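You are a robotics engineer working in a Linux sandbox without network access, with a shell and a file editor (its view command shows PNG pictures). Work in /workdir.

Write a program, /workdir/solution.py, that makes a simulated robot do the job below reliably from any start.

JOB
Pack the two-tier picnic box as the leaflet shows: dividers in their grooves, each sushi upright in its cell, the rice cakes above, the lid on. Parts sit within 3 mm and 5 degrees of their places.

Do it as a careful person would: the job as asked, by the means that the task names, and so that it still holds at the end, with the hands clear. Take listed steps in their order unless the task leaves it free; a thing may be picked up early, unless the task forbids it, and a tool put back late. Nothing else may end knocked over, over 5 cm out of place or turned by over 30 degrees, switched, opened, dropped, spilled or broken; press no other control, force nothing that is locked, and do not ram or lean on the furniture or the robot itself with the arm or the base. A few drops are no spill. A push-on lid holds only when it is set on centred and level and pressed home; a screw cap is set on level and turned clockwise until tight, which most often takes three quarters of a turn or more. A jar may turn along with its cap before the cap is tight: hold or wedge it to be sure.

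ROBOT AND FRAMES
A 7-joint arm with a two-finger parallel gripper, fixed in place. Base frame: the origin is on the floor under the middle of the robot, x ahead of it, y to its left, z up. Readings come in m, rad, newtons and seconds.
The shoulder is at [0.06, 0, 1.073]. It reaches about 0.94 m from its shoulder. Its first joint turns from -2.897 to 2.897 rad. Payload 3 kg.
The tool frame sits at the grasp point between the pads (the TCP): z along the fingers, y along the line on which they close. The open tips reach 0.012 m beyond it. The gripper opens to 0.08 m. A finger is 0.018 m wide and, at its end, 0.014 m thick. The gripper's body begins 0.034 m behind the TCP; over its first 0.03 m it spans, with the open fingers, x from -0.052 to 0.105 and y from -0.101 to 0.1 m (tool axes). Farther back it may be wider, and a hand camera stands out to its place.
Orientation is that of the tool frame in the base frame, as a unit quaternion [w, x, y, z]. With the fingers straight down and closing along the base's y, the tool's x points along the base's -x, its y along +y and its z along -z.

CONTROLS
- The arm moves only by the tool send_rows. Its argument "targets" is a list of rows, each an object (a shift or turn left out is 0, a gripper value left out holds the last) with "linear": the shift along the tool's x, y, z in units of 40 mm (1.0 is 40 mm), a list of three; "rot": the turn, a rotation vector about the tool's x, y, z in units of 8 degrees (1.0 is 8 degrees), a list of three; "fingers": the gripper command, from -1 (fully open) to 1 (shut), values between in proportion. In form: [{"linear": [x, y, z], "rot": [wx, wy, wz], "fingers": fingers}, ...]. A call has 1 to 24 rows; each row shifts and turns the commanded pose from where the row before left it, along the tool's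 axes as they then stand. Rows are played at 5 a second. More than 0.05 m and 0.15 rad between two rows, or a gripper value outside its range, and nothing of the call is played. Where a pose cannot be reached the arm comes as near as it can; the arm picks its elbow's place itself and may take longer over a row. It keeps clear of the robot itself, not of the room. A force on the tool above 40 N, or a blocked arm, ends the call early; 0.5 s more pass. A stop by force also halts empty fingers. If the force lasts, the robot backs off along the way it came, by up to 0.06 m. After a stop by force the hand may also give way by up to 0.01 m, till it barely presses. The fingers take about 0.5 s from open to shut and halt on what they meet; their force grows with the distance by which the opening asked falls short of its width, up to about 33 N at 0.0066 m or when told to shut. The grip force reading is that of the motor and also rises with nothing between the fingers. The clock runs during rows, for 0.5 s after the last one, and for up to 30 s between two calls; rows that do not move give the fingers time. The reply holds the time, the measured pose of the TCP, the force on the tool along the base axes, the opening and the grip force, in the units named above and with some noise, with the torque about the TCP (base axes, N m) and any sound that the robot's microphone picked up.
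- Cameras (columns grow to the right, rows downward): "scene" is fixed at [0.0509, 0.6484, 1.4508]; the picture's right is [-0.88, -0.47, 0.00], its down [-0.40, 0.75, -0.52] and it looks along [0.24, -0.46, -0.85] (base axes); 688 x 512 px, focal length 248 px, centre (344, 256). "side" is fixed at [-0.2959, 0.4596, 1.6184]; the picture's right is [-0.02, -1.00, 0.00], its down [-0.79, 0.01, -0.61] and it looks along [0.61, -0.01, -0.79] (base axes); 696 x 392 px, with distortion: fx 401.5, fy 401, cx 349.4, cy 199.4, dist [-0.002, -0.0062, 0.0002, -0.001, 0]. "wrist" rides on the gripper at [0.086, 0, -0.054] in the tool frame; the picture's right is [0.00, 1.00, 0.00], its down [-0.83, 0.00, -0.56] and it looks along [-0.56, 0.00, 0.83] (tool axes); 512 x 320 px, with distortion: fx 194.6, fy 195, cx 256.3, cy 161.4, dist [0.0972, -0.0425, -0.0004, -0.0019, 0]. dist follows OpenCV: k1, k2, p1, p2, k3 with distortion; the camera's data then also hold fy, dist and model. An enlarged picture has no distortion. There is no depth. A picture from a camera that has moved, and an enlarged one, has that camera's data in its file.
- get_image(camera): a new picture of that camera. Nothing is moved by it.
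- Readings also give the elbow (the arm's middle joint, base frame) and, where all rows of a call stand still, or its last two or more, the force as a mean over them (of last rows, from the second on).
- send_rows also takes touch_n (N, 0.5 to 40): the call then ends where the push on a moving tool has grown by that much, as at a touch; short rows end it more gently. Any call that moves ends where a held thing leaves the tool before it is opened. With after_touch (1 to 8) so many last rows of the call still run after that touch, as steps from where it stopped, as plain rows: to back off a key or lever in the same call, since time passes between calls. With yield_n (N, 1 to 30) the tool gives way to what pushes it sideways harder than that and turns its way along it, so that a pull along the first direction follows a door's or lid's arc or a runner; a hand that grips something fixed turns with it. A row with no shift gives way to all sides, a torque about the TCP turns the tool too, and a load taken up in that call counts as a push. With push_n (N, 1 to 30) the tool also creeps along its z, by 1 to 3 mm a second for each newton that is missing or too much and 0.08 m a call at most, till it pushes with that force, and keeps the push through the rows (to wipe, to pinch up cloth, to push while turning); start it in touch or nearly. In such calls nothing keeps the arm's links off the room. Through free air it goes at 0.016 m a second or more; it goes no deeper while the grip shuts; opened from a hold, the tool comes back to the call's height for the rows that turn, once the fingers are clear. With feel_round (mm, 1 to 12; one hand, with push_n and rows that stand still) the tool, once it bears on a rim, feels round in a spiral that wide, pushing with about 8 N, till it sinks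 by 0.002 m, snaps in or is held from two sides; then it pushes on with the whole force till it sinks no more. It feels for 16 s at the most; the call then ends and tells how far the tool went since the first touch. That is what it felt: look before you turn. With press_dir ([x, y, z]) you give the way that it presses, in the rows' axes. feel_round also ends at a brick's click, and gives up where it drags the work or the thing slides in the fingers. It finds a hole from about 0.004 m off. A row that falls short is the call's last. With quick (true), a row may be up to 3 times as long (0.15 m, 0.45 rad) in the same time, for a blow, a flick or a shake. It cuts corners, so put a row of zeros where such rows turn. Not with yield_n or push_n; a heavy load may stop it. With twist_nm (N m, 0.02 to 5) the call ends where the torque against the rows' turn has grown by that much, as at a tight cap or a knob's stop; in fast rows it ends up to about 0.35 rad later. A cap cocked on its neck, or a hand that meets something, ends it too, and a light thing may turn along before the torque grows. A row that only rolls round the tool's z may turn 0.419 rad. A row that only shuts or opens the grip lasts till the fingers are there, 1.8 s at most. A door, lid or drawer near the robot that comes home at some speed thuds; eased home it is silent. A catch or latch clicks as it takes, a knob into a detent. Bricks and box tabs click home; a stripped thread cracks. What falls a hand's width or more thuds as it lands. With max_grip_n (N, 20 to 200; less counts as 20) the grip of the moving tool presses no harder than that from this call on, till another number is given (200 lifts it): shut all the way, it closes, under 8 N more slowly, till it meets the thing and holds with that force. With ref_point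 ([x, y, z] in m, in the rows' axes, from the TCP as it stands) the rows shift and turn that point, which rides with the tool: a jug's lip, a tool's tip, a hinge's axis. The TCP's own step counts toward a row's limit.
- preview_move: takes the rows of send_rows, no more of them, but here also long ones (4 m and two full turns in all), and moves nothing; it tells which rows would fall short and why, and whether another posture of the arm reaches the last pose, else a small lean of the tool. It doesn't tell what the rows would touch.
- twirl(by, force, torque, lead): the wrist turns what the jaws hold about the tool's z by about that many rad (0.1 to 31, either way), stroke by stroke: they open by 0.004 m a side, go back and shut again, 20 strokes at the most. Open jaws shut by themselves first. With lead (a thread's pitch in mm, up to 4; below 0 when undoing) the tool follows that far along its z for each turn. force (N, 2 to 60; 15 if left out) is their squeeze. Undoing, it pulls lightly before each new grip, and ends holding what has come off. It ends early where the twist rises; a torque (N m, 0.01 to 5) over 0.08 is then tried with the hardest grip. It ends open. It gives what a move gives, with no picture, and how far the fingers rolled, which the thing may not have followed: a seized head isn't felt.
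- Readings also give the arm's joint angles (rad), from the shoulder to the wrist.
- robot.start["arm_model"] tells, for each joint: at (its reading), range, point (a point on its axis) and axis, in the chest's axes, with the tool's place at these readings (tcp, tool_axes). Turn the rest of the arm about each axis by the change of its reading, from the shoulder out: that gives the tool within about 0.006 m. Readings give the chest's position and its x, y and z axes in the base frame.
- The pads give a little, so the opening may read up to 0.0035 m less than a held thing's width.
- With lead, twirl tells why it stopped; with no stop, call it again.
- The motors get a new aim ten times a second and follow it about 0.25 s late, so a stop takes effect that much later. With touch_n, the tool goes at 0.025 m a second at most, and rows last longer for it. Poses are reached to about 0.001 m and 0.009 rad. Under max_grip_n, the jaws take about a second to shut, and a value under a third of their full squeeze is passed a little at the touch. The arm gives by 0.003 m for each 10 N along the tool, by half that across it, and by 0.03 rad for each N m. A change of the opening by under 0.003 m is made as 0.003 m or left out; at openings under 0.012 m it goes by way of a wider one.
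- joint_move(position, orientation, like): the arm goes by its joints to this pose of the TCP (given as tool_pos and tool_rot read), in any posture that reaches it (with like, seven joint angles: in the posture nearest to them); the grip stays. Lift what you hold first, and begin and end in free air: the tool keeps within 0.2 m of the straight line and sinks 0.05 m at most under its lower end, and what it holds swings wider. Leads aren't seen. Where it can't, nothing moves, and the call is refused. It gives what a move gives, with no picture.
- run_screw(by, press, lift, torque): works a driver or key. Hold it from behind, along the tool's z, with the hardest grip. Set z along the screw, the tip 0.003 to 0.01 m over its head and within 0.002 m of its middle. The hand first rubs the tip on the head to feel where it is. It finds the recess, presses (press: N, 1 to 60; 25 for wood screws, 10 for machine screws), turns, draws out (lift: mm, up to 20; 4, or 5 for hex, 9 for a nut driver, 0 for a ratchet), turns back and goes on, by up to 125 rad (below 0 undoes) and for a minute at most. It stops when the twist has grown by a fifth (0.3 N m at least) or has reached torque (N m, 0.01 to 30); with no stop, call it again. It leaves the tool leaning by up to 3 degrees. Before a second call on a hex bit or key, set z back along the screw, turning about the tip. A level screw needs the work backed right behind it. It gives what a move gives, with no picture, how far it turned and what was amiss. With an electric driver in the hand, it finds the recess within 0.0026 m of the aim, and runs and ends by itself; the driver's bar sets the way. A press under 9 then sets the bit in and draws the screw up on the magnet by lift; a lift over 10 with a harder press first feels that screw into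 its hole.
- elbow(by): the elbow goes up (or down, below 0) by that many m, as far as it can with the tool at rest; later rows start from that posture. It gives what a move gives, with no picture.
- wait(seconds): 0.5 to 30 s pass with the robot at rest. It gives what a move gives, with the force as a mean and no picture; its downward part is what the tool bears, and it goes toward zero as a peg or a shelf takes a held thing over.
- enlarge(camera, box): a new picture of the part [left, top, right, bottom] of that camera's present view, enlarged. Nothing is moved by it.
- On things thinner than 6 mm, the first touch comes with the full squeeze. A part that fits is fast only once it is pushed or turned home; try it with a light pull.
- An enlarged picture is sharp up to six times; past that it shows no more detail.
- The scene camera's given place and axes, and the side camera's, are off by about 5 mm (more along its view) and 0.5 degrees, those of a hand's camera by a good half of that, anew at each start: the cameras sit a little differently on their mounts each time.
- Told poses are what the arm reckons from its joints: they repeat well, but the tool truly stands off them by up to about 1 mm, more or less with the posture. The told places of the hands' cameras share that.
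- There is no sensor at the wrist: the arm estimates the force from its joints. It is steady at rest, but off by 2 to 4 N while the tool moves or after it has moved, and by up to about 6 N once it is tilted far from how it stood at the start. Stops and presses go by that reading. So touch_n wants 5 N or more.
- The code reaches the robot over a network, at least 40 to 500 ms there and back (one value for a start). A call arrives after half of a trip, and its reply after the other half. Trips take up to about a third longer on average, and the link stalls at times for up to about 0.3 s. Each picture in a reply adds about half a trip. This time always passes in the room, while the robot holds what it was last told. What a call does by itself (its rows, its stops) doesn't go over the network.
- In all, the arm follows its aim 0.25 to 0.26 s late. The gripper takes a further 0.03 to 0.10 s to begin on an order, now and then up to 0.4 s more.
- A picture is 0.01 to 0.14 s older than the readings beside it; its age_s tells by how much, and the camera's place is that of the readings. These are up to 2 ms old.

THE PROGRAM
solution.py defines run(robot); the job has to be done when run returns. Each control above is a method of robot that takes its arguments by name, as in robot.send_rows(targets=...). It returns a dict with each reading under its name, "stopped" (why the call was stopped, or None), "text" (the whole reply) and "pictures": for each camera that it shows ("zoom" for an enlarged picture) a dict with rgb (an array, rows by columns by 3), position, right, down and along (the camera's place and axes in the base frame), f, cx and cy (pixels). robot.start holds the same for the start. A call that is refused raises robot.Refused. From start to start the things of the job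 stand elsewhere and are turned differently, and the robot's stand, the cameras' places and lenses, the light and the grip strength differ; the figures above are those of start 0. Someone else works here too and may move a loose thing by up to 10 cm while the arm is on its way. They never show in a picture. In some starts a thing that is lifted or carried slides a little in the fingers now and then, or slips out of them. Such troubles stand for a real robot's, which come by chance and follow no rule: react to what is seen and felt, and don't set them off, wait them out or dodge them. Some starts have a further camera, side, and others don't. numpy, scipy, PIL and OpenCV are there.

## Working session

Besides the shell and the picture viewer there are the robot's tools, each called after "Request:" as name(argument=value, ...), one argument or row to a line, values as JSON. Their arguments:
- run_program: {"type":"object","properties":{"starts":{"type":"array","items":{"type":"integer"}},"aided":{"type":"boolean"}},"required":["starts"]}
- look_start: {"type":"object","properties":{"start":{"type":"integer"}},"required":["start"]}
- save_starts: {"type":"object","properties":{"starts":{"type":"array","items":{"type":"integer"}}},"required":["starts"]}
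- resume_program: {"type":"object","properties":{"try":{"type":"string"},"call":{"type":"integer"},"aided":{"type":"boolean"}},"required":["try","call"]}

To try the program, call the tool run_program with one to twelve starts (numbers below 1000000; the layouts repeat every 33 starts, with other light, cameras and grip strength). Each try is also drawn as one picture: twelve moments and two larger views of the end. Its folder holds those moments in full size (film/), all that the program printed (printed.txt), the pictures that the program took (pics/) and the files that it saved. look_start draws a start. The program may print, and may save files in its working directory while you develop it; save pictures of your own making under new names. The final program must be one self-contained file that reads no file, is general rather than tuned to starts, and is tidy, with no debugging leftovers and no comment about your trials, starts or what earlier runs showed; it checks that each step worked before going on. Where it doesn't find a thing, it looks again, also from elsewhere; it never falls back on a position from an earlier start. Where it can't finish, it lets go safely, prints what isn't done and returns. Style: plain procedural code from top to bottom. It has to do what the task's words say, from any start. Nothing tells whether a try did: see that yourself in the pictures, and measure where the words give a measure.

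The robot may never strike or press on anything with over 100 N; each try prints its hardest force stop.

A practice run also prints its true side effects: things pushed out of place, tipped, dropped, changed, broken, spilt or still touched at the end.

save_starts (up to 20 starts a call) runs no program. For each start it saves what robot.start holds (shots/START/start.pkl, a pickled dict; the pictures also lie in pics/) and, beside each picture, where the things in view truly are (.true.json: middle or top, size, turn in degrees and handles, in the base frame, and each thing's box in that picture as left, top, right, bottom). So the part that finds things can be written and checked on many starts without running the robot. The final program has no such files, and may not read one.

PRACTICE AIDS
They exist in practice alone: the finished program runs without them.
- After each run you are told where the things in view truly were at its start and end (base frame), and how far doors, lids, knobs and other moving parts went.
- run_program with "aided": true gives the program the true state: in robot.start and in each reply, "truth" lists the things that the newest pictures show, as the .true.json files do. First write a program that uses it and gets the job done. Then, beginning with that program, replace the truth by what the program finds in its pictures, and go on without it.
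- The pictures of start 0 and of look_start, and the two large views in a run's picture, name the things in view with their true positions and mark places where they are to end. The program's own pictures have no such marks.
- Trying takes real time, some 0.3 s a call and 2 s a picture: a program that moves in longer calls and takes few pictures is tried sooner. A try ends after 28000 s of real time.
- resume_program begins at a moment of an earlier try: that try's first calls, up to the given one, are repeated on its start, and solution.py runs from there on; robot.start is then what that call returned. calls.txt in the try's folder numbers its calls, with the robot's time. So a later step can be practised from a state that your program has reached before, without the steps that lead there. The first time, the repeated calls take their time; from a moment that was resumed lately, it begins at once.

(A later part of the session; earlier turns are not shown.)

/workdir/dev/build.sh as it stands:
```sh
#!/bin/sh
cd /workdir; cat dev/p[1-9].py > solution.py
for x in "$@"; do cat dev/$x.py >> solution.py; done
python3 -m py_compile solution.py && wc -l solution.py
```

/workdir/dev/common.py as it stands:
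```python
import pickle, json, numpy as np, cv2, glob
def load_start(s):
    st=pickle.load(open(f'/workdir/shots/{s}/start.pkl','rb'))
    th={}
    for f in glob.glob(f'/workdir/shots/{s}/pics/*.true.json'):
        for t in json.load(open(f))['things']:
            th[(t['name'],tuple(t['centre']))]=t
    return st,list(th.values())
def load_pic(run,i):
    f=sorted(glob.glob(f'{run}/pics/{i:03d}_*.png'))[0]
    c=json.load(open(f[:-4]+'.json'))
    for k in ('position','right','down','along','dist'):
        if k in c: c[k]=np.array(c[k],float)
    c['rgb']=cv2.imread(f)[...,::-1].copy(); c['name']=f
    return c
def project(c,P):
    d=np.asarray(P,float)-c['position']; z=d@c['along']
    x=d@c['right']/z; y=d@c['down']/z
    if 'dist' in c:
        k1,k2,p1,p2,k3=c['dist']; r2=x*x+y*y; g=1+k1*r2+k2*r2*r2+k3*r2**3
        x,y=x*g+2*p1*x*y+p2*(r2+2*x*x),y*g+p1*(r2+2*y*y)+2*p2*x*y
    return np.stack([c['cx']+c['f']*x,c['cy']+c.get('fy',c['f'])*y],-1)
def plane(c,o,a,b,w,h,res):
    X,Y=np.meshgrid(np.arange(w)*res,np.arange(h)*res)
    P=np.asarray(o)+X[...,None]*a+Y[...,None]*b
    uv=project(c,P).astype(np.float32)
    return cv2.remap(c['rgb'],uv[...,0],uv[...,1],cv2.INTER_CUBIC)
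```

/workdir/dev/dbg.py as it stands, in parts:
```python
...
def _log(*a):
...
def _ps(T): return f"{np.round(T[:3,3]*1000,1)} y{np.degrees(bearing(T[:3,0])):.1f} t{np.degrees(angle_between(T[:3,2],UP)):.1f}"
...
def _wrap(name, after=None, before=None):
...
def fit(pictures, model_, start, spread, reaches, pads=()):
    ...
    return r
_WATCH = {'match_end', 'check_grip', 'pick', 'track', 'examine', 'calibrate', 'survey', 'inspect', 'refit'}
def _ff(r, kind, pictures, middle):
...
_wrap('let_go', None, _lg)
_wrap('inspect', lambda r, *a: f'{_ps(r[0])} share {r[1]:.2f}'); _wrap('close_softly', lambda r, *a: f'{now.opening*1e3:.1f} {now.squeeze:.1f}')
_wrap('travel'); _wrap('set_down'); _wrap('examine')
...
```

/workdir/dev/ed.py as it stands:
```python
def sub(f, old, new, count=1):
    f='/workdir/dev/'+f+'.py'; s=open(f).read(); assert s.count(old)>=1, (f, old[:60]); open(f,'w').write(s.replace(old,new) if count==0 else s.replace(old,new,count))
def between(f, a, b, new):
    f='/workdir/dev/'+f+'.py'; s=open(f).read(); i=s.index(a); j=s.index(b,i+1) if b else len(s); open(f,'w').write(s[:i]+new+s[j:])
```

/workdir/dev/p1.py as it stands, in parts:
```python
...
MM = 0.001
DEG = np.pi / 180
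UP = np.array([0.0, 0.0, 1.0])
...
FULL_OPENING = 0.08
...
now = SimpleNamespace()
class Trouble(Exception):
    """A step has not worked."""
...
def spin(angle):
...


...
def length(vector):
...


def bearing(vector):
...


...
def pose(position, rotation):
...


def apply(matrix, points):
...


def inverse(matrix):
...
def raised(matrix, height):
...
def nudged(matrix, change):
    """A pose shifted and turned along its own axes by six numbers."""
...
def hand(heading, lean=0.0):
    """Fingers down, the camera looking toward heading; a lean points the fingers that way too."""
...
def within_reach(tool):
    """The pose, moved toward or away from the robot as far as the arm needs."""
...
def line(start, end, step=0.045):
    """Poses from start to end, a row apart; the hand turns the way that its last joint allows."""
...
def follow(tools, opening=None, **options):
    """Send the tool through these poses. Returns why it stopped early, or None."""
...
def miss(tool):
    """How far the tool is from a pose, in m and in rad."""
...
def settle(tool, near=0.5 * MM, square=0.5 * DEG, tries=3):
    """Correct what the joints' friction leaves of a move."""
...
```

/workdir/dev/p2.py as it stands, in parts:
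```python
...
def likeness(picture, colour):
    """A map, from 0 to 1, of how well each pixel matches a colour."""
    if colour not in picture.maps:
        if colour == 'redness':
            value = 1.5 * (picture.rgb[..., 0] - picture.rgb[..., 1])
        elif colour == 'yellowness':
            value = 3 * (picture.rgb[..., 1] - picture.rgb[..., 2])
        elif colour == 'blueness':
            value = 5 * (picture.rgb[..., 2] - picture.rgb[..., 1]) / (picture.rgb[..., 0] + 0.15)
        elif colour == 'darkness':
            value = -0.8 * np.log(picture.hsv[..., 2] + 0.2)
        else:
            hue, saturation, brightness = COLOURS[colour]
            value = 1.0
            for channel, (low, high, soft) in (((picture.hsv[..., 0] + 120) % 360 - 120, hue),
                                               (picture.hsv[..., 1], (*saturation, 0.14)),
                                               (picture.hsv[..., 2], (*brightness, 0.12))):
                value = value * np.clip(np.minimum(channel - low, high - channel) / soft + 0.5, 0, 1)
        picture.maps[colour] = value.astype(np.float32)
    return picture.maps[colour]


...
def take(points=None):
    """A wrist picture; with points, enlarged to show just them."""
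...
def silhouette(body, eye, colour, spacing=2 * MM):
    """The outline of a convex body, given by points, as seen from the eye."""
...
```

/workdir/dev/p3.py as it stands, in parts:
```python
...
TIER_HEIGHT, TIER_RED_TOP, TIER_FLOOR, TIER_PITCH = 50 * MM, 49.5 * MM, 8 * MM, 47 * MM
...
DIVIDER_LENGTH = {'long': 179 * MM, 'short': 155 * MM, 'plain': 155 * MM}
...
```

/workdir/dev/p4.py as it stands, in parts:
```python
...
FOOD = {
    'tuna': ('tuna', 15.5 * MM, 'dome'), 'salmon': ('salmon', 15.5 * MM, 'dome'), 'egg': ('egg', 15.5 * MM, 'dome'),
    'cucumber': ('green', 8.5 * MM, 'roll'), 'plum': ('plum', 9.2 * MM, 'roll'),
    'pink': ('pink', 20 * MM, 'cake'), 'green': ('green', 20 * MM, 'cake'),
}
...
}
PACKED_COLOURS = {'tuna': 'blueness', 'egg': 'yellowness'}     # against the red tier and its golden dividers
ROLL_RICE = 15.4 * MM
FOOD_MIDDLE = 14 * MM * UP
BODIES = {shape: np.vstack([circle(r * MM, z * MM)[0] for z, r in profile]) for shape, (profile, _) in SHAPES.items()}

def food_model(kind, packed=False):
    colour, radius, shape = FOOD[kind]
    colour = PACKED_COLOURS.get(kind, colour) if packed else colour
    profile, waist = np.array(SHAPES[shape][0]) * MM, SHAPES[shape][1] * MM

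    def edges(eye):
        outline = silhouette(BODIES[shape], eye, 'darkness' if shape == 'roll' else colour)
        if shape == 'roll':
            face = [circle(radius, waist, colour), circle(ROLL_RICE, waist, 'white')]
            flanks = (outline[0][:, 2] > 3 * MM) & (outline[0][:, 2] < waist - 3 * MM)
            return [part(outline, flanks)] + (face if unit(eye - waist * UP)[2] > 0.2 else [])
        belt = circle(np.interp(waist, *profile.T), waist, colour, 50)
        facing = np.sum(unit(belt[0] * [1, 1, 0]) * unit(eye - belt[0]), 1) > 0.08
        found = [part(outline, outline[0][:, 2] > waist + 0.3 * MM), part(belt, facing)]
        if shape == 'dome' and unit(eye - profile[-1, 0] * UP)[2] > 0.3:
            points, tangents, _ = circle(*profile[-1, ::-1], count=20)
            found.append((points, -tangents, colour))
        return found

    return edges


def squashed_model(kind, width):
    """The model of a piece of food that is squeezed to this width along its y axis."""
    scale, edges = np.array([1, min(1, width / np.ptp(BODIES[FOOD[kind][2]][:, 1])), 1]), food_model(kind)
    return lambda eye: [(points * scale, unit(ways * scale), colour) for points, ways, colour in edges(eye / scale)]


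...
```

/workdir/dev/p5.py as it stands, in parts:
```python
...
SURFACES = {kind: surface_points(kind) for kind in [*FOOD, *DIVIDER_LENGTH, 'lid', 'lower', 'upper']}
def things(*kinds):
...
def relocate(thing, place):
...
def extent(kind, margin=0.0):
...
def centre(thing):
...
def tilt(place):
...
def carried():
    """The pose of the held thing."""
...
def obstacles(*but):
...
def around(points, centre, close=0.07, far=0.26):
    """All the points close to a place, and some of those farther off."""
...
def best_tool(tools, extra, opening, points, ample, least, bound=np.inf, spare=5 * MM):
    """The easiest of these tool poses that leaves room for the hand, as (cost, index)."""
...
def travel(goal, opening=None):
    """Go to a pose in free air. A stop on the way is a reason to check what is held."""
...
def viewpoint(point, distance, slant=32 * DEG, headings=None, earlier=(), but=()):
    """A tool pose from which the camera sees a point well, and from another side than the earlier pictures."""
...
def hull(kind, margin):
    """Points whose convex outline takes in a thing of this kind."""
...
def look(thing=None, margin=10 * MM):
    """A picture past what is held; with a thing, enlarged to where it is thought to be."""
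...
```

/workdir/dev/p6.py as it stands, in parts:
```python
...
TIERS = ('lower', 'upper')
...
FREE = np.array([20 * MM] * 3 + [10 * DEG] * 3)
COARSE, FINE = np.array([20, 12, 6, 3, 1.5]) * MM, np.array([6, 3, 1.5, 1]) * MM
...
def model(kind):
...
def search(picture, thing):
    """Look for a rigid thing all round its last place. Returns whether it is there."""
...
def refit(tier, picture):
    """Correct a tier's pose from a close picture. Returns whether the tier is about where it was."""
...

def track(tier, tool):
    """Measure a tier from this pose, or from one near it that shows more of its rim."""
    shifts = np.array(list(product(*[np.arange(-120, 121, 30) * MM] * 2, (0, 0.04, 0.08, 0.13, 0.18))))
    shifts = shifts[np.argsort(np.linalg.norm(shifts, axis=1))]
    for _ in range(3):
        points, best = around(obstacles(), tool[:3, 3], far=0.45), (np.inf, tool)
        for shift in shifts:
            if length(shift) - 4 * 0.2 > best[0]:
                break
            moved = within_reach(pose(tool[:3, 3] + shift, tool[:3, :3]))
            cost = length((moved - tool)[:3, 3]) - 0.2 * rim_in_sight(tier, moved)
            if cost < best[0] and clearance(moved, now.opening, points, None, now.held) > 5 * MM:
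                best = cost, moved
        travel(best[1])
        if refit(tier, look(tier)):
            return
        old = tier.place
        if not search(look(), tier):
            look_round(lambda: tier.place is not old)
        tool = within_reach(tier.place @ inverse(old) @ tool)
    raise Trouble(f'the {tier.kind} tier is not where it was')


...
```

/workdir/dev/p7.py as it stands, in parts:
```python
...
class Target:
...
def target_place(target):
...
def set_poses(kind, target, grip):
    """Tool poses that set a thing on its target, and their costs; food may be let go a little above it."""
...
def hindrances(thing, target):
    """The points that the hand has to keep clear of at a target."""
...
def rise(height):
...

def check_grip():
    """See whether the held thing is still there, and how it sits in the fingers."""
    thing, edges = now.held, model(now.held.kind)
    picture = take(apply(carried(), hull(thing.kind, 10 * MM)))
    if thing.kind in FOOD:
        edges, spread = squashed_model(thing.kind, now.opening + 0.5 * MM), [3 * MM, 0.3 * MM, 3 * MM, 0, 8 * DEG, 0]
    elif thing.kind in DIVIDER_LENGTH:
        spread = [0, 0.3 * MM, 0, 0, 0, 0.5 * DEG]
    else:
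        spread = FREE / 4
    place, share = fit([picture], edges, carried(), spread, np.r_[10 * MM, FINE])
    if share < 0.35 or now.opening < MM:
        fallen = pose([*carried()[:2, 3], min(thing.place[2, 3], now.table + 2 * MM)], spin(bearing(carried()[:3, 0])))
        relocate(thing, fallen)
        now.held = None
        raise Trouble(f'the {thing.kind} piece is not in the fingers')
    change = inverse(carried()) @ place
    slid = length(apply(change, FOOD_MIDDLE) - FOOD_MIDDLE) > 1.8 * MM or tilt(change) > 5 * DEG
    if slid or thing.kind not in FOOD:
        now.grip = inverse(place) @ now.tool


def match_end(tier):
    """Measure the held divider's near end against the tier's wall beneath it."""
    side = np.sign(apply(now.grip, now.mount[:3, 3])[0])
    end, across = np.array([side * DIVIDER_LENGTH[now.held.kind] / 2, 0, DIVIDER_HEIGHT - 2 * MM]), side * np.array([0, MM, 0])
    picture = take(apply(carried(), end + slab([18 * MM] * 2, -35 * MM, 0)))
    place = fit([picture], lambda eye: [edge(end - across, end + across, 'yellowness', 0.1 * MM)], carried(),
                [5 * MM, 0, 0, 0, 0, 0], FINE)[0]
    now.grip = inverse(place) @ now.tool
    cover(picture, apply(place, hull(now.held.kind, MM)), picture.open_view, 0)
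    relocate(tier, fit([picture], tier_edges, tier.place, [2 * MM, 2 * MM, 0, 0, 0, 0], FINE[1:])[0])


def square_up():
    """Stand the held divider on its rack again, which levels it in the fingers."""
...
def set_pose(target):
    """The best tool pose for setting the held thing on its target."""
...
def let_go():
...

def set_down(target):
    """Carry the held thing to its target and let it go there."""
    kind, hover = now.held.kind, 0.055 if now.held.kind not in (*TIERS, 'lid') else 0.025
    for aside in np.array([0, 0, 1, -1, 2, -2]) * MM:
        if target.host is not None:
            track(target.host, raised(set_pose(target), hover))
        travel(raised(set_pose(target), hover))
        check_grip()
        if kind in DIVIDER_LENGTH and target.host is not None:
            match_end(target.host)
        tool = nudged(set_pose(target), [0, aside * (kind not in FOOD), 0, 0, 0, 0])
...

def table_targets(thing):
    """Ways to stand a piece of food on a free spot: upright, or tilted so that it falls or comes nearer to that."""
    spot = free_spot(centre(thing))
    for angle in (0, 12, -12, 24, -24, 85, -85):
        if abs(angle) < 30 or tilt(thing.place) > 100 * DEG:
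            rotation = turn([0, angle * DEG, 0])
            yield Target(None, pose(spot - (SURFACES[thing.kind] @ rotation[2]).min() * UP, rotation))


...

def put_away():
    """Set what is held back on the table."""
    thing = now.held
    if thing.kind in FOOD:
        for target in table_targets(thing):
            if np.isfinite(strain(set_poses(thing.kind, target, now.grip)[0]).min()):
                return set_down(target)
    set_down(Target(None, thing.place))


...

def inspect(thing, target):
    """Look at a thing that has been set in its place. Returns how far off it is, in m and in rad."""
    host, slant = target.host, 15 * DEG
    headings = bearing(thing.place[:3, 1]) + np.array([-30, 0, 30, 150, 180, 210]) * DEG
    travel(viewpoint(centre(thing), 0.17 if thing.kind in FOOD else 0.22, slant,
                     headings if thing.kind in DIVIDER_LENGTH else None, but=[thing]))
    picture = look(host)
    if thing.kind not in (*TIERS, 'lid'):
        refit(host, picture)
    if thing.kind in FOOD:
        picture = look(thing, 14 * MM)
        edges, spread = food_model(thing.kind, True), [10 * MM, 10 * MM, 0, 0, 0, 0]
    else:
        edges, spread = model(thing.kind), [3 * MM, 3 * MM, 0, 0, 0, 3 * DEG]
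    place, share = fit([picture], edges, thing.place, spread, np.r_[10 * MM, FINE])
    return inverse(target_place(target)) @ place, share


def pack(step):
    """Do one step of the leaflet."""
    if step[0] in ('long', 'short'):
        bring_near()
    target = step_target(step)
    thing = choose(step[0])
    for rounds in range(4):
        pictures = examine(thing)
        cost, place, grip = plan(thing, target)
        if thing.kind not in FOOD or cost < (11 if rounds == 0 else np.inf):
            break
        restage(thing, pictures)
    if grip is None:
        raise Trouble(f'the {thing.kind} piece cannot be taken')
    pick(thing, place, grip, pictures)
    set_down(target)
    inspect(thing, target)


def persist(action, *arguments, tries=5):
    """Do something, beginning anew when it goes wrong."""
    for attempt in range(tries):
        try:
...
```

```bash
cd /workdir && cat > tmp/e1.py <<'EOF'
import sys; sys.path.insert(0,'/workdir/dev')
from ed import *
sub('p2',"""        elif colour == 'darkness':""","""        elif colour == 'paleness':
            value = np.log((picture.rgb[..., 1] + picture.rgb[..., 2] + 0.04) / (picture.rgb[..., 0] + 0.1))
        elif colour == 'darkness':""")
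sub('p4',"PACKED_COLOURS = {'tuna': 'blueness', 'egg': 'yellowness'}     # against the red tier and its golden dividers\n","")
sub('p4',"""def food_model(kind, packed=False):
    colour, radius, shape = FOOD[kind]
    colour = PACKED_COLOURS.get(kind, colour) if packed else colour
""","""def food_model(kind, colour=None):
    colour, (_, radius, shape) = colour or FOOD[kind][0], FOOD[kind]
""")
sub('p4',"""def squashed_model(""","""def packed_model(kind):
    \"\"\"The model of a piece of food as it shows against the red tier and its golden dividers.\"\"\"
    if kind in ('pink', 'green', 'salmon'):
        return lambda eye: [silhouette(BODIES[FOOD[kind][2]], eye, 'paleness', 1.5 * MM)]
    return food_model(kind, {'tuna': 'blueness', 'egg': 'yellowness'}.get(kind))


def squashed_model(""")
between('p7','def check_grip():','def match_end','''def check_grip():
    """See whether the held thing is still there, and how it sits in the fingers."""
    thing, edges = now.held, model(now.held.kind)
    picture = take(apply(carried(), hull(thing.kind, 10 * MM)))
    if thing.kind in FOOD:
        edges, spread = squashed_model(thing.kind, now.opening + 0.5 * MM), [3 * MM, 0.3 * MM, 3 * MM, 0, 8 * DEG, 0]
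    elif thing.kind in DIVIDER_LENGTH:
        spread = [0, 0.3 * MM, 0, 0, 0, 0.5 * DEG]
    else:
        spread = FREE / 4
    place, share = fit([picture], edges, carried(), spread, np.r_[10 * MM, FINE])
    change = inverse(carried()) @ place
    if share < 0.35 or now.opening < MM:
        fallen = pose([*carried()[:2, 3], min(thing.place[2, 3], now.table + 2 * MM)], spin(bearing(carried()[:3, 0])))
        relocate(thing, fallen)
        now.held = None
        raise Trouble(f'the {thing.kind} piece is not in the fingers')
    slid = length(apply(change, FOOD_MIDDLE) - FOOD_MIDDLE) > 4.5 * MM or tilt(change) > 14 * DEG
    if thing.kind not in FOOD or slid and share > 0.6:
        now.grip = inverse(place) @ now.tool


''')
between('p7','def set_down(target):','def table_targets','''def hover(target):
    """Bring the held thing just over its target, and make sure of both."""
    def over():
        tool = set_pose(target)
        bottom = apply(tool @ inverse(now.grip), SURFACES[now.held.kind])[:, 2].min()
        rim = now.table + 0.035 if target.host is None else target.host.place[2, 3] + TIER_HEIGHT
        return raised(tool, rim + (14 * MM if now.held.kind in FOOD else 20 * MM) - bottom)

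    if now.held.kind in FOOD or target.host is None:
        travel(over())
    if target.host is not None and not (now.held.kind in FOOD and unmoved(target.host)):
        track(target.host, over())
        travel(over())
    check_grip()
    if now.held.kind in DIVIDER_LENGTH and target.host is not None:
        match_end(target.host)


def set_down(target):
    """Carry the held thing to its target and let it go there."""
    thing, kind = now.held, now.held.kind
    for aside in np.array([0, 0, 1, -1, 2, -2]) * MM:
        hover(target)
        tool = nudged(set_pose(target), [0, aside * (kind not in FOOD), 0, 0, 0, 0])
        above = within_reach(raised(tool, now.tool[2, 3] - tool[2, 3] - 5 * MM))
        if kind in FOOD:
            stopped = follow(line(now.tool, above, 0.01) + line(above, tool, 0.005), touch_n=8) or settle(tool, 0.3 * MM)
            seated = miss(tool)[0] < 2 * MM
        else:
            settle(above)
            stopped = (follow(line(now.tool, raised(tool, 6 * MM), 0.003), touch_n=10)
                       or follow(line(now.tool, raised(tool, -8 * MM), 0.0015), touch_n=10))
            seated = stopped and now.tool[2, 3] - tool[2, 3] < (8 * MM if kind in DIVIDER_LENGTH else 2.5 * MM)
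        if seated:
            let_go()
            offset = inverse(target_place(target)) @ thing.place
            relocate(thing, target_place(target) if kind not in FOOD else raised(thing.place, -offset[2, 3]))
            thing.host = target.host
            return
        rise(above[2, 3] + 5 * MM - now.tool[2, 3])
        check_grip()
        if kind in DIVIDER_LENGTH:
            square_up()
    raise Trouble(f'the {kind} piece does not go into its place')


''')
sub('p6','''def track(tier, tool):''','''def unmoved(tier):
    """Whether what the camera sees of a tier from here is about where it is thought to be."""
    place, share = fit([look()], tier_edges, tier.place, [5 * MM, 5 * MM, MM, 0, 0, 2 * DEG], FINE)
    return share > 0.55 and length((place - tier.place)[:3, 3]) < 4 * MM


def track(tier, tool):''')
between('p7','def inspect(thing, target):','def pack(step)','''def inspect(thing, target):
    """Measure a thing that has been set in its place. Returns whether it shows as it should."""
    host, slant = target.host, 15 * DEG
    headings = bearing(thing.place[:3, 1]) + np.array([-30, 0, 30, 150, 180, 210]) * DEG
    travel(viewpoint(centre(thing), 0.17 if thing.kind in FOOD else 0.22, slant,
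                     headings if thing.kind in DIVIDER_LENGTH else None, but=[thing]), FULL_OPENING)
    picture = look(host)
    if thing.kind not in (*TIERS, 'lid'):
        refit(host, picture)
    start = thing.place
    if thing.kind in FOOD:
        picture, start = look(thing, 14 * MM), pose(start[:3, 3], np.eye(3))
        edges, spread = packed_model(thing.kind), [10 * MM, 10 * MM, 0, 0, 0, 0]
    else:
        edges, spread = model(thing.kind), [3 * MM, 3 * MM, 0, 0, 0, 3 * DEG]
    thing.place, share = fit([picture], edges, start, spread, np.r_[10 * MM, FINE])
    return share > 0.5


def drag(thing, shift, depth):
    """Slide a piece of food over its tier's floor, with the shut fingers pressed lightly on its top."""
    top = thing.place[:3, 3] + (extent(thing.kind)[1, 2] - depth) * UP
    tools = np.array([pose(top - hand(heading, lean) @ [9 * MM * np.sign(lean), 0, 12 * MM], hand(heading, lean))
                      for heading, lean in product(np.arange(0, 360, 10) * DEG, np.arange(-30, 31, 6) * DEG)])
    index = best_tool(tools, 0, 0, around(obstacles(thing, *things('long', 'short')), top), 8 * MM, 2 * MM)[1]
    if index is None:
        raise Trouble(f'the fingers do not get at the {thing.kind} piece')
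    tool = tools[index]
    travel(within_reach(raised(tool, 0.025)), 0)
    follow(line(now.tool, raised(tool, depth + 3 * MM), 0.01))
    settle(raised(tool, depth + 3 * MM))
    moved = pose(tool[:3, 3] + shift, tool[:3, :3])
    follow(line(now.tool, tool, 0.002) + [tool] + line(tool, moved, 0.001) + [moved], touch_n=12)
    rise(0.025)


def adjust(thing, target):
    """Check a thing in its place; slide a piece of food to the middle of its cell."""
    for attempt in range(5):
        if not inspect(thing, target):
            break
        shift = (target_place(target) - thing.place)[:3, 3] * [1, 1, 0]
        if length(shift) < (1.7 * MM if thing.kind in FOOD and attempt < 3 else 2.6 * MM):
            return
        if thing.kind not in FOOD:
            break
        drag(thing, 1.2 * shift, (3.8 + 0.3 * attempt) * MM)
        thing.place[:3, 3] += shift
    thing.host = None
    raise Trouble(f'the {thing.kind} piece does not sit right')


''')
sub('p7',"""    set_down(target)
    inspect(thing, target)
""","""    set_down(target)
    adjust(thing, target)
""")
sub('dbg',"""_wrap('inspect', lambda r, *a: f'{_ps(r[0])} share {r[1]:.2f}')""","""_wrap('inspect', lambda r, th, tg: f'{_ps(inverse(target_place(tg)) @ th.place)} share {_S.recs[-1]["share"]:.2f}'); _wrap('drag', None, lambda th, s, d: f'{apply(pose([0,0,0], th.host.place[:3,:3].T), s)*1e3} {d*1e3:.1f}'); _wrap('unmoved', lambda r, *a: r)""")
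sub('dbg',"'inspect', 'refit'}","'inspect', 'refit', 'unmoved'}")
EOF
python3 tmp/e1.py
cat > dev/x8.py <<'EOF'

_rng = np.random.default_rng(5); _set_down = set_down
def set_down(target):
    if now.held.kind in FOOD and target.host is not None:
        off = spin(_rng.uniform(0, 6.28))[:, 0] * _rng.uniform(3, 5) * MM
        target = Target(target.host, pose(target.place[:3, 3] + off, target.place[:3, :3]), target.level)
        if not np.isfinite(best_tool(*set_poses(now.held.kind, target, now.grip), now.release, hindrances(now.held, target), 3.5 * MM, 0.3 * MM, spare=0)[0]):
            target.place[:3, 3] -= off; off = 0 * off
        _log('EXP offset', off * 1e3)
    return _set_down(target)
def adjust(thing, target, f=adjust):
    try: f(thing, target)
    except Trouble as e:
        _log('EXP adjust failed', e); thing.host = target.host
EOF
dev/build.sh dbg x8; python3 - <<'EOF'
import sys; sys.path.insert(0,'/workdir/dev')
from off import *
print(hand(0,0.2)@[9,0,12], hand(0,0.2)@[-9,0,12])
EOF
```

```text
1907 solution.py
[ -6.4366   0.     -13.5488] [11.2046  0.     -9.9728]
```

Request:
run_program(
  starts=[8,13],
  aided=true,
)

```text
start 8: the program ran to its end; ended at 1227 s after 740 calls; force stops 0; side effects: pb pink1 broken; picture: runs/022_start8/film.png
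truly, at the start (base frame, m): lower tier middle [0.689, 0.407, 0.767], turned -45.0 degrees; upper tier middle [0.908, 0.241, 0.765], turned 147.0 degrees; picnic box lid middle [0.569, 0.59, 0.754], turned 48.0 degrees; long notched divider middle [0.604, 0.321, 0.756], turned -45.0 degrees; long notched divider middle [0.584, 0.301, 0.756], turned -45.0 degrees; short notched divider middle [0.564, 0.281, 0.756], turned -45.0 degrees; short notched divider middle [0.544, 0.262, 0.756], turned -45.0 degrees; plain divider middle [0.525, 0.242, 0.756], turned -45.0 degrees; salmon sushi middle [0.514, 0.751, 0.754], turned 93.0 degrees; salmon sushi middle [0.386, 0.557, 0.764], turned -159.0 degrees; tuna sushi middle [0.215, 0.583, 0.754], turned 6.0 degrees; tuna sushi middle [0.482, 0.377, 0.764], turned 49.0 degrees; egg sushi middle [0.514, 0.424, 0.764], turned -165.0 degrees; egg sushi middle [0.413, 0.414, 0.764], turned 25.0 degrees; cucumber roll middle [0.399, 0.327, 0.753], turned 61.0 degrees; cucumber roll middle [0.302, 0.571, 0.763], turned -76.0 degrees
truly, at the end (base frame, m): lower tier middle [0.689, 0.406, 0.767], turned -45.0 degrees; upper tier middle [0.69, 0.406, 0.814], turned 135.0 degrees; picnic box lid middle [0.69, 0.406, 0.85], turned -45.0 degrees; long notched divider middle [0.671, 0.388, 0.762], turned -45.0 degrees; long notched divider middle [0.708, 0.425, 0.762], turned -45.0 degrees; short notched divider middle [0.711, 0.386, 0.762], turned 45.0 degrees; short notched divider middle [0.668, 0.428, 0.762], turned 45.0 degrees; plain divider middle [0.69, 0.406, 0.809], turned 45.0 degrees; salmon sushi middle [0.695, 0.327, 0.764], turned 140.0 degrees; salmon sushi middle [0.684, 0.487, 0.764], turned -129.0 degrees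; tuna sushi middle [0.77, 0.4, 0.764], turned -47.0 degrees; tuna sushi middle [0.61, 0.412, 0.764], turned 64.0 degrees; egg sushi middle [0.653, 0.371, 0.764], turned -179.0 degrees; egg sushi middle [0.727, 0.443, 0.764], turned 45.0 degrees; cucumber roll middle [0.648, 0.449, 0.763], turned 56.0 degrees; cucumber roll middle [0.732, 0.365, 0.763], turned -114.0 degrees
Trying again: the pink piece cannot be taken.

start 13: the program ran to its end; ended at 1027 s after 703 calls; force stops 0; side effects: none; picture: runs/022_start13/film.png
truly, at the start (base frame, m): lower tier middle [0.619, 0.336, 0.767], turned -45.0 degrees; upper tier middle [0.821, 0.166, 0.765], turned -44.0 degrees; picnic box lid middle [0.453, 0.523, 0.754], turned -47.0 degrees; long notched divider middle [0.533, 0.25, 0.756], turned -45.0 degrees; long notched divider middle [0.513, 0.23, 0.756], turned -45.0 degrees; short notched divider middle [0.494, 0.211, 0.756], turned -45.0 degrees; short notched divider middle [0.474, 0.191, 0.756], turned -45.0 degrees; plain divider middle [0.454, 0.171, 0.756], turned -45.0 degrees; salmon sushi middle [0.234, 0.638, 0.754], turned 150.0 degrees; salmon sushi middle [0.388, 0.397, 0.764], turned -165.0 degrees; tuna sushi middle [0.238, 0.37, 0.754], turned -125.0 degrees; tuna sushi middle [0.36, 0.326, 0.764], turned -88.0 degrees; egg sushi middle [0.41, 0.716, 0.754], turned -7.0 degrees; egg sushi middle [0.173, 0.584, 0.754], turned -149.0 degrees; cucumber roll middle [0.294, 0.502, 0.763], turned 65.0 degrees; cucumber roll middle [0.349, 0.238, 0.753], turned 178.0 degrees
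truly, at the end (base frame, m): lower tier middle [0.619, 0.338, 0.767], turned -45.0 degrees; upper tier middle [0.62, 0.338, 0.814], turned -45.0 degrees; picnic box lid middle [0.618, 0.34, 0.852], turned -45.0 degrees; long notched divider middle [0.601, 0.32, 0.762], turned -45.0 degrees; long notched divider middle [0.637, 0.357, 0.762], turned -45.0 degrees; short notched divider middle [0.64, 0.317, 0.762], turned 45.0 degrees; short notched divider middle [0.598, 0.359, 0.762], turned 45.0 degrees; plain divider middle [0.62, 0.339, 0.809], turned 45.0 degrees; salmon sushi middle [0.625, 0.258, 0.764], turned -8.0 degrees; salmon sushi middle [0.614, 0.417, 0.764], turned 63.0 degrees; tuna sushi middle [0.54, 0.344, 0.764], turned -134.0 degrees; tuna sushi middle [0.698, 0.331, 0.764], turned -120.0 degrees; egg sushi middle [0.582, 0.302, 0.764], turned -35.0 degrees; egg sushi middle [0.656, 0.374, 0.764], turned -157.0 degrees; cucumber roll middle [0.662, 0.295, 0.763], turned 24.0 degrees; cucumber roll middle [0.575, 0.38, 0.763], turned 173.0 degrees
```

```bash
cd /workdir && cat > dev/sm.py <<'EOF'
# sm.py RUN... : one line per placing
import sys,re
for run in sys.argv[1:]:
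    print('##',run); out=''
    for l in open(f'/workdir/runs/{run}/log.txt'):
        b=l[l.index(']')+1:].strip() if l.startswith('[') else l.strip(); s=''
        if b.startswith('pack ='): print(re.sub(r'\s+',' ',out).replace('[ ','[')); out=re.search(r'c\d+ p\d+',l).group(0)+' '+b.split("'")[1]
        elif b.startswith('plan ->'): s='|'+re.sub(r' at .*worldlean','/',b[8:]).split('(')[0].replace('lean ','').replace('/ ','/') if out.count('|')<3 else ''
        elif b.startswith('fit check_grip'): s='g'+re.search(r'share (\S+)',b).group(1)[1:]
        elif b.startswith('unmoved -> False'): s='MOVED'
        elif b.startswith('EXP offset'): s='off'+b[11:b.rindex(' ')]
        elif b.startswith('EXP'): s=b
        elif b.startswith('drag ['): s='drag'
        elif b.startswith(('restage','square_up','put_away','rescue','POSTURE','SHORT','SOUND')): s=b[:40]
        elif b.startswith('STOP') and 'touch' not in b: s=b[:70]
        elif b.startswith('let_go'): s='let'+re.search(r'\[.*?\]',b).group(0)
        elif b.startswith('inspect ->'): s='=>'+b[11:b.rindex(' ',0,b.index(' y')-2)]+'] '+b.split('share')[1].split()[0][1:]
        elif b.startswith('pack TROUBLE') or 'Traceback' in b: s='!! '+b[13:]
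        if s: out+=' '+s
    print(re.sub(r'\s+',' ',out).replace('[ ','['))
EOF
python3 dev/sm.py 022_start8 022_start13
```

```text
## 022_start8

c43 p22 long |0.4 0/0 |0.2 0/0 |0.1 0/0 g.87 g.86 let[-0.4 26.3 7.7] =>[0.1 1.1] .91
c67 p29 long |0.3 0/0 |0.2 0/0 |0.1 0/0 g.92 g.86 let[-0.2 -25.4 8.3] =>[0.8 0.9] .91
c91 p36 short |0.1 0/0 |0.1 0/0 |0.1 0/0 g.84 g.84 let[-29.9 0.7 8.2] =>[0.2 0.4] .88
c118 p43 short |0.1 0/0 |0.1 0/0 |0.1 0/0 g.90 g.83 let[29.7 0.7 7.4] =>[-0.2 0.5 ] .84
c142 p50 tuna |5.6 6/6 STOP send_rows 5 {} stopped in row 1: the held thing left the tool; th g.84 off[1.6 -4.3 0. g.80 let[-58.8 -57. 24.8] =>[1. -5.7] .83 drag =>[0.1 0.1] .54
c179 p61 tuna |5.7 12/12 POSTURE elbow [0.5 0.7 0.9 2. -0.8 SHORT , approached as far as the arm can g.75 off[-3.6 -0.3 0. g.88 let[56. 51.8 25.4] =>[-3.7 -0.9 ] .77 drag =>[0.6 0.4] .75
c218 p72 salmon |5.6 6/6 STOP send_rows 1 {} stopped in row 1: the held thing left the tool; th g.81 off[3.6 1.3 0. g.82 let[-56.4 53. 24.5] =>[5.5 0.1] .72 drag =>[-0.2 0.9] .70
c257 p83 salmon |inf restage |4.5 40/40 STOP send_rows 1 {} stopped in row 1: the held thing left the tool; th g.94 g.93 let[-314.2 -249.3 -1.7] POSTURE elbow [-0.1 0.7 1. 2.5 -2.5 SHORT , approached as far as the arm can |5.6 6/6 STOP send_rows 1 {} stopped in row 1: the held thing left the tool; th g.92 off[-2.6 1.7 0. g.88 let[57.3 -50.4 25.5] =>[-3.6 1.6 ] .91 drag =>[-0.6 0.7 ] .93
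c318 p100 plum |2.3 0/0 g.79 off[4.8 1.5 0. g.79 let[4.8 0.5 16.8] =>[4.8 -0.1] .70 drag =>[0.3 0.6] .70
c352 p111 cucumber |2.3 0/0 STOP send_rows 1 {} stopped in row 1: the held thing left the tool; th g.80 off[-2. -2.8 0. g.91 let[-62. -2.9 16.8] =>[-1.7 -2.8] .78 drag =>[0.3 1.1] .81
c390 p122 cucumber |2.3 0/0 STOP send_rows 1 {} stopped in row 1: the held thing left the tool; th g.83 off[-4.5 2. 0. g.96 let[55. 2.6 17.6] =>[-3.7 2. ] .79 drag =>[-0.4 0.9] .79
c423 p133 egg |4.5 6/6 STOP send_rows 1 {} stopped in row 1: the held thing left the tool; th g.76 off[3.7 -2.8 0. g.85 let[3.2 48.9 24.9] =>[4.3 -3.8 ] .80 drag =>[0.2 -0. ] .72
c463 p144 egg |3.8 0/3 g.84 off[-3.1 2.5 0. g.84 let[-3. -49.7 23.4] =>[-2.2 3.2 ] .82 drag =>[-0.9 1.3 ] .82
c496 p155 upper |1.8 18/18 g.98 g.95 let[-0.8 0.9 48.6] =>[0.1 -0. ] .00
c524 p162 plain |0.1 0/0 g.84 g.86 let[0.3 0.6 7.9] =>[-0.1 0.1 ] .92
c551 p169 pink |inf restage |inf |inf restage TROUBLE the pink piece cannot be !! the pink piece cannot be taken
c556 p172 pink |7.5 18/22 STOP send_rows 1 {} stopped in row 1: the held thing left the tool; th g.37 off[-1.4 -2.8 0. g.55 let[-46.3 34.3 17.4] =>[0.4 -2.8 ] .75 drag =>[-0.1 -0.7 ] .75
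c594 p183 pink |0.3 6/6 STOP send_rows 1 {} stopped in row 1: the held thing left the tool; th g.54 off[-3.3 -1.2 0. g.77 let[-48.3 -38.2 8.3] =>[-3.7 -3.3 ] .65 drag =>[-0.7 -1. ] .63
c631 p194 green |0.3 6/6 STOP send_rows 1 {} stopped in row 1: the held thing left the tool; th g.92 off[2.3 -2.2 0. g.81 let[47.8 35.2 8.5] =>[3.4 -2.3] .69 drag =>[0.2 0.5] .73
c671 p205 green |2.0 12/12 STOP send_rows 1 {} stopped in row 1: the held thing left the tool; th g.88 off[-2. -4.3 0. g.92 let[43.3 -41.5 8.8] =>[-0.6 -5.6] .74 drag =>[0. 0.4] .76
c711 p216 lid |0.1 0/0 g.69 g.85 let[-0.2 -0.2 46.5] =>[-0.5 -0.5] .78
## 022_start13
 POSTURE elbow [0.6 -0.1 -1.2 2.2 -0.1 SHORT , approached as far as the arm can POSTURE elbow [0.7 -0. -0.8 2.2 -0. SHORT , approached as far as the arm can POSTURE elbow [0.7 -0.1 -1.3 2.1 -0.1 SHORT , approached as far as the arm can POSTURE elbow [0.8 -0.1 -1. 2.2 -0.1 SHORT , approached as far as the arm can
c45 p21 long |0.2 0/0 |0.2 0/0 |0.1 0/0 g.00 g.00 let[0.3 26.3 8.2] =>[-0.7 1. ] .92
c69 p28 long |0.2 0/0 |0.2 0/0 |0.1 0/0 g.97 g.00 let[-0.4 -25.9 8.1] =>[0.2 0.6] .92
c94 p35 short |0.1 0/0 |0.1 0/0 |0.1 0/0 g.97 g.94 let[-29.5 -0.1 8.3] =>[-1.1 0. ] .85
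c120 p42 short |0.1 0/0 |0.1 0/0 |0.1 0/0 g.97 g.95 let[29.7 0.2 8. ] =>[-0.3 0.4 ] .85
c147 p49 tuna |5.5 6/6 STOP send_rows 1 {} stopped in row 1: the held thing left the tool; th g.75 off[1.6 -4.3 0. g.78 let[-59.1 -56.9 22.7] =>[0.8 -5.6] .78 drag =>[-0.1 0.3] .88
c184 p60 tuna |5.5 6/6 STOP send_rows 5 {} stopped in row 1: the held thing left the tool; th g.62 off[-3.6 -0.3 0. g.62 let[56.7 50.9 24.7] =>[-6.4 0.5] .65 drag =>[-0. -0.1] .84
c221 p71 salmon |5.6 6/6 STOP send_rows 1 {} stopped in row 1: the held thing left the tool; th g.75 off[3.6 1.3 0. g.86 let[-57. 53. 23.2] =>[7.4 2.3] .69 drag =>[0.7 0.7] .79
c257 p82 salmon |5.6 6/6 STOP send_rows 1 {} stopped in row 1: the held thing left the tool; th g.82 off[-2.6 1.7 0. g.90 let[57.6 -50.4 24.9] =>[-0.9 5.5 ] .78 drag =>[-0.3 0.4 ] .84
c294 p93 plum |2.3 0/0 STOP send_rows 5 {} stopped in row 1: the held thing left the tool; th g.82 off[4.8 1.5 0. g.80 let[5.1 0.9 16.7] =>[4.4 1.5] .74 drag =>[-0.5 -0.6 ] .72
c331 p104 cucumber |2.3 0/0 STOP send_rows 1 {} stopped in row 1: the held thing left the tool; th g.88 off[-2. -2.8 0. g.98 let[-61.9 -3.1 17.5] =>[-2. -3.] .78 drag =>[-0.6 -1.1] .78
c371 p115 cucumber |2.3 0/0 STOP send_rows 1 {} stopped in row 1: the held thing left the tool; th g.99 off[-4.5 2. 0. g.96 let[56.2 2.3 17. ] =>[-6.5 3.3] .81 drag =>[-1. 1.7] .84 drag =>[-0. 0.4] .82
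c415 p128 egg |4.0 0/0 STOP send_rows 1 {} stopped in row 1: the held thing left the tool; th g.69 off[3.7 -2.8 0. g.79 let[4.4 49.9 23.3] =>[2.1 -4. ] .78 drag =>[0. -0.6 ] .76
c450 p139 egg |4.5 6/6 STOP send_rows 5 {} stopped in row 1: the held thing left the tool; th g.84 off[-3.1 2.5 0. g.83 let[-3.2 -49.6 24.1] =>[-3.7 3.1 ] .82 drag =>[-1.7 1.6 ] .82 drag =>[-0.4 0.9 ] .82
c494 p152 upper |0.1 0/0 g.95 g.00 let[0.8 0.5 47.1] =>[0. 0.8] .00
c521 p159 plain |0.1 0/0 g.96 g.99 let[0. -0. 7.9] =>[-0.3 0.3 ] .90
c544 p166 pink |0.4 6/6 STOP send_rows 1 {} stopped in row 1: the held thing left the tool; th g.58 off[-1.4 -2.8 0. g.61 let[-46. 34.4 9.6] =>[-1.4 -2.9 ] .78 drag =>[-1.3 0.2 ] .84
c582 p177 pink |0.3 6/6 STOP send_rows 1 {} stopped in row 1: the held thing left the tool; th g.70 off[-3.3 -1.2 0. g.73 let[-47.1 -38. 8.8] =>[-0.9 -0.2 ] .79
c608 p186 green |0.5 6/6 STOP send_rows 1 {} stopped in row 1: the held thing left the tool; th g.96 off[2.3 -2.2 0. g.84 let[46.9 35.2 8.4] =>[1.3 0.1] .63
c638 p195 green |0.5 6/6 STOP send_rows 1 {} stopped in row 1: the held thing left the tool; th g.00 off[-2. -4.3 0. g.92 let[42.9 -41.4 8.4] =>[-3.3 -2.7 ] .80 drag =>[-0.9 0. ] .85
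c673 p206 lid |0.2 0/0 g.88 g.72 let[0. 0.1 48.2] =>[-3.9 0.3 ] .91 EXP adjust failed the lid piece does not sit right
```

```bash
cd /workdir && grep -c "left the tool" runs/02[02]_*/log.txt; awk '/pack =.*pink/{f=1} f' runs/022_start8/log.txt | head -42 | cut -c1-190; echo; awk '/pack =.*lid/{f=1} f' runs/022_start13/log.txt | cut -c1-190
```

```text
runs/020_start16/log.txt:1
runs/020_start42/log.txt:4
runs/020_start6/log.txt:6
runs/020_start8/log.txt:13
runs/022_start13/log.txt:13
runs/022_start8/log.txt:11
[ 904.3 c551 p169] pack ==================== ('pink', 'upper', -45, 37, 8, 0)
[ 914.5 c556 p172]   fit_food -> pink 0.71 [609.1 137.9 745. ] y-9.4 t24.7  (0.4s)
[ 914.5 c556 p172]  plan -> inf  (2.5s)
[ 914.5 c556 p172]  restage 
[ 914.5 c556 p172]   plan -> inf  (2.7s)
[ 914.5 c556 p172]   plan -> inf  (2.4s)
[ 914.5 c556 p172]   plan -> inf  (2.8s)
[ 914.5 c556 p172]   plan -> inf  (2.2s)
[ 914.5 c556 p172]   plan -> inf  (2.7s)
[ 914.5 c556 p172]   restage TROUBLE the pink piece cannot be taken
[ 914.5 c556 p172]  pack TROUBLE the pink piece cannot be taken
[ 914.5 c556 p172] pack ==================== ('pink', 'upper', -45, 37, 8, 0)
[ 939.8 c562 p175]   fit_food -> pink 0.64 [611.9 138.4 747.7] y0.6 t39.8  (0.4s)
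[ 939.8 c562 p175]  plan -> 7.5 lean 18 at [ 6.3  0.  16.4] worldlean 22 (3.0s)
[ 947.4 c564 p176]   fit pick pink share 0.75 d[-0.  0. -0.] r[-0.  0. -0.] 
[ 947.4 c564 p176]   fit pick pink share 0.63 d[-0.1  0.2 -0.3] r[ 0.  0. -0.] 
[ 955.1 c570 p176]    STOP send_rows 1 {} stopped in row 1: the held thing left the tool; the commanded pose is now the measured one F [-0.3 -1.9 -1.3]
[ 956.4 c571 p176]   close_softly -> 38.6 2.6 (0.0s)
[ 958.1 c573 p177]   fit check_grip pink share 0.37 d[-1.1 -0.  -4.1] r[ 0.  16.7  0. ] 
[ 958.1 c573 p177]  pick -> opening 38.6 squeeze 2.2 (0.1s)
[ 958.1 c573 p177]  EXP offset [-1.4 -2.8  0. ]
[ 967.8 c576 p178]    fit unmoved upper share 0.97 d[ 1.1 -0.3 -0.9] r[0.  0.  0.2] ERR[-0.5 -2.4 -0.9] tilt0 dyaw-0.0
[ 967.8 c576 p178]   unmoved -> True (0.0s)
[ 967.8 c577 p179]   fit check_grip pink share 0.55 d[ 0.1  0.1 -1.8] r[-0.  10.4 -0. ] 
[ 972.7 c579 p179]   let_go pink rel upper [-46.3  34.3  17.4] y-156.0 t0.1 F[-0.1 -0.5 -0.6] open 38.6 sq 2.4
[ 980.0 c584 p180]   fit refit upper share 0.91 d[ 0.9 -0.3 -0. ] r[ 0.  -0.   0.5] ERR[-0.7 -2.2 -0.1] tilt0 dyaw0.3
[ 980.0 c585 p181]   fit inspect pink share 0.75 d[ 1.1 -1.3  0. ] r[ 0.  0. -0.] 
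[ 980.0 c585 p181]  inspect -> [ 0.4 -2.8  0. ] y44.7 t0.0 share 0.75 (0.1s)
[ 980.0 c585 p181]  drag [-0.5  3.3 -0. ] 3.8
[ 993.2 c593 p182]   fit refit upper share 0.88 d[ 0.   0.3 -0. ] r[ 0. -0.  0.] ERR[-0.4 -2.  -0.1] tilt0 dyaw0.4
[ 993.2 c594 p183]   fit inspect pink share 0.75 d[-0.6 -0.4  0. ] r[ 0.  0. -0.] 
[ 993.2 c594 p183]  inspect -> [-0.1 -0.7  0. ] y44.6 t0.0 share 0.75 (0.1s)
[ 993.2 c594 p183] pack ==================== ('pink', 'upper', -45, -37, 8, 0)
[1005.3 c600 p186]   fit_food -> pink 0.74 [776.6 152.4 749. ] y0.0 t0.0  (0.4s)
[1005.3 c600 p186]  plan -> 0.3 lean 6 at [ 0.8  0.  18. ] worldlean 6 (0.4s)
[1008.5 c602 p187]   fit pick pink share 0.88 d[ 0.  0. -0.] r[-0.  0. -0.] 
[1008.5 c602 p187]   fit pick pink share 0.75 d[ 0.1  0.3 -0.1] r[ 0.  0. -0.] 
[1016.3 c608 p187]    STOP send_rows 1 {} stopped in row 1: the held thing left the tool; the commanded pose is now the measured one F [ 0.9  0.7 -0.6]
[1017.5 c609 p187]   close_softly -> 39.3 0.1 (0.0s)
[1019.2 c611 p188]   fit check_grip pink share 0.54 d[-0.5 -0.  -1. ] r[ 0.   1.8 -0. ] 
[1019.2 c611 p188]  pick -> opening 39.6 squeeze 0.5 (0.1s)
[1019.2 c611 p188]  EXP offset [-3.3 -1.2  0. ]

[ 980.4 c673 p206] pack ==================== ('lid', 'upper', 0, 0, 47, 0)
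[ 988.1 c677 p208]   fit examine lid share 0.72 d[-2.6 -1.2 -0. ] r[ 0.  0. -0.] ERR[-1.1  1.1  0.3] tilt0 dyaw0.3
[ 988.1 c677 p208]  plan -> 0.2 lean 0 at [-15.   0.  24.] worldlean 0 (0.0s)
[ 994.9 c680 p209]   fit pick lid share 0.98 d[ 0. -0. -0.] r[-0.  0.  0.] ERR[-1.1  1.1  0.3] tilt0 dyaw0.3
[ 994.9 c680 p209]   fit pick lid share 0.65 d[ 0.1 -0.1 -0. ] r[-0.   0.   0.1] ERR[-1.   1.2  0.3] tilt0 dyaw0.5
[1002.9 c688 p210]   fit check_grip lid share 0.88 d[-1.4 -0.1 -0.6] r[0.5 0.3 0.1] ERR[-0.2  2.1 -0.6] tilt0 dyaw0.4
[1002.9 c688 p210]  pick -> opening 13.8 squeeze 33.7 (0.2s)
[1008.5 c690 p211]   fit refit upper share 1.00 d[-0.2 -0.3 -0. ] r[-0.   0.   0.1] ERR[-0.6  1.1  0.1] tilt0 dyaw0.3
[1011.7 c692 p212]   fit check_grip lid share 0.72 d[-2. -0. -0.] r[ 0.  -0.  -0.1] ERR[ 1.9  1.4 -0.4] tilt1 dyaw0.5
[1018.8 c697 p212]   STOP send_rows 12 {'touch_n': 10} stopped in row 10: the force on the tool changed by as much as was asked; the commanded pose now lies on the r F [-0.7 -0.8 -1.6]
[1018.8 c697 p212]   let_go lid rel upper [ 0.   0.1 48.2] y179.9 t0.5 F[-0.7 -0.8 -1.6] open 13.8 sq 32.5
[1024.8 c702 p213]   fit inspect lid share 0.91 d[-3.9  0.3  0. ] r[ 0.   0.  -0.2] ERR[-1.2  2.1 -1.9] tilt1 dyaw0.1
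[1024.8 c702 p213]  inspect -> [-3.9  0.3  0. ] y-0.2 t0.0 share 0.91 (0.1s)
[1024.8 c702 p213]  EXP adjust failed the lid piece does not sit right
[1027.2 c703 p213] END real 1399 cpu 58
```

```bash
cd /workdir && python3 dev/vr.py 022_start13 2 x1.2 210 212 213 209 && cp tmp/m.png tmp/m1.png && python3 dev/vr.py 022_start8 3 x0.8 171 172 174 175 176 177 185 186 188
```

```text
(no output)
```

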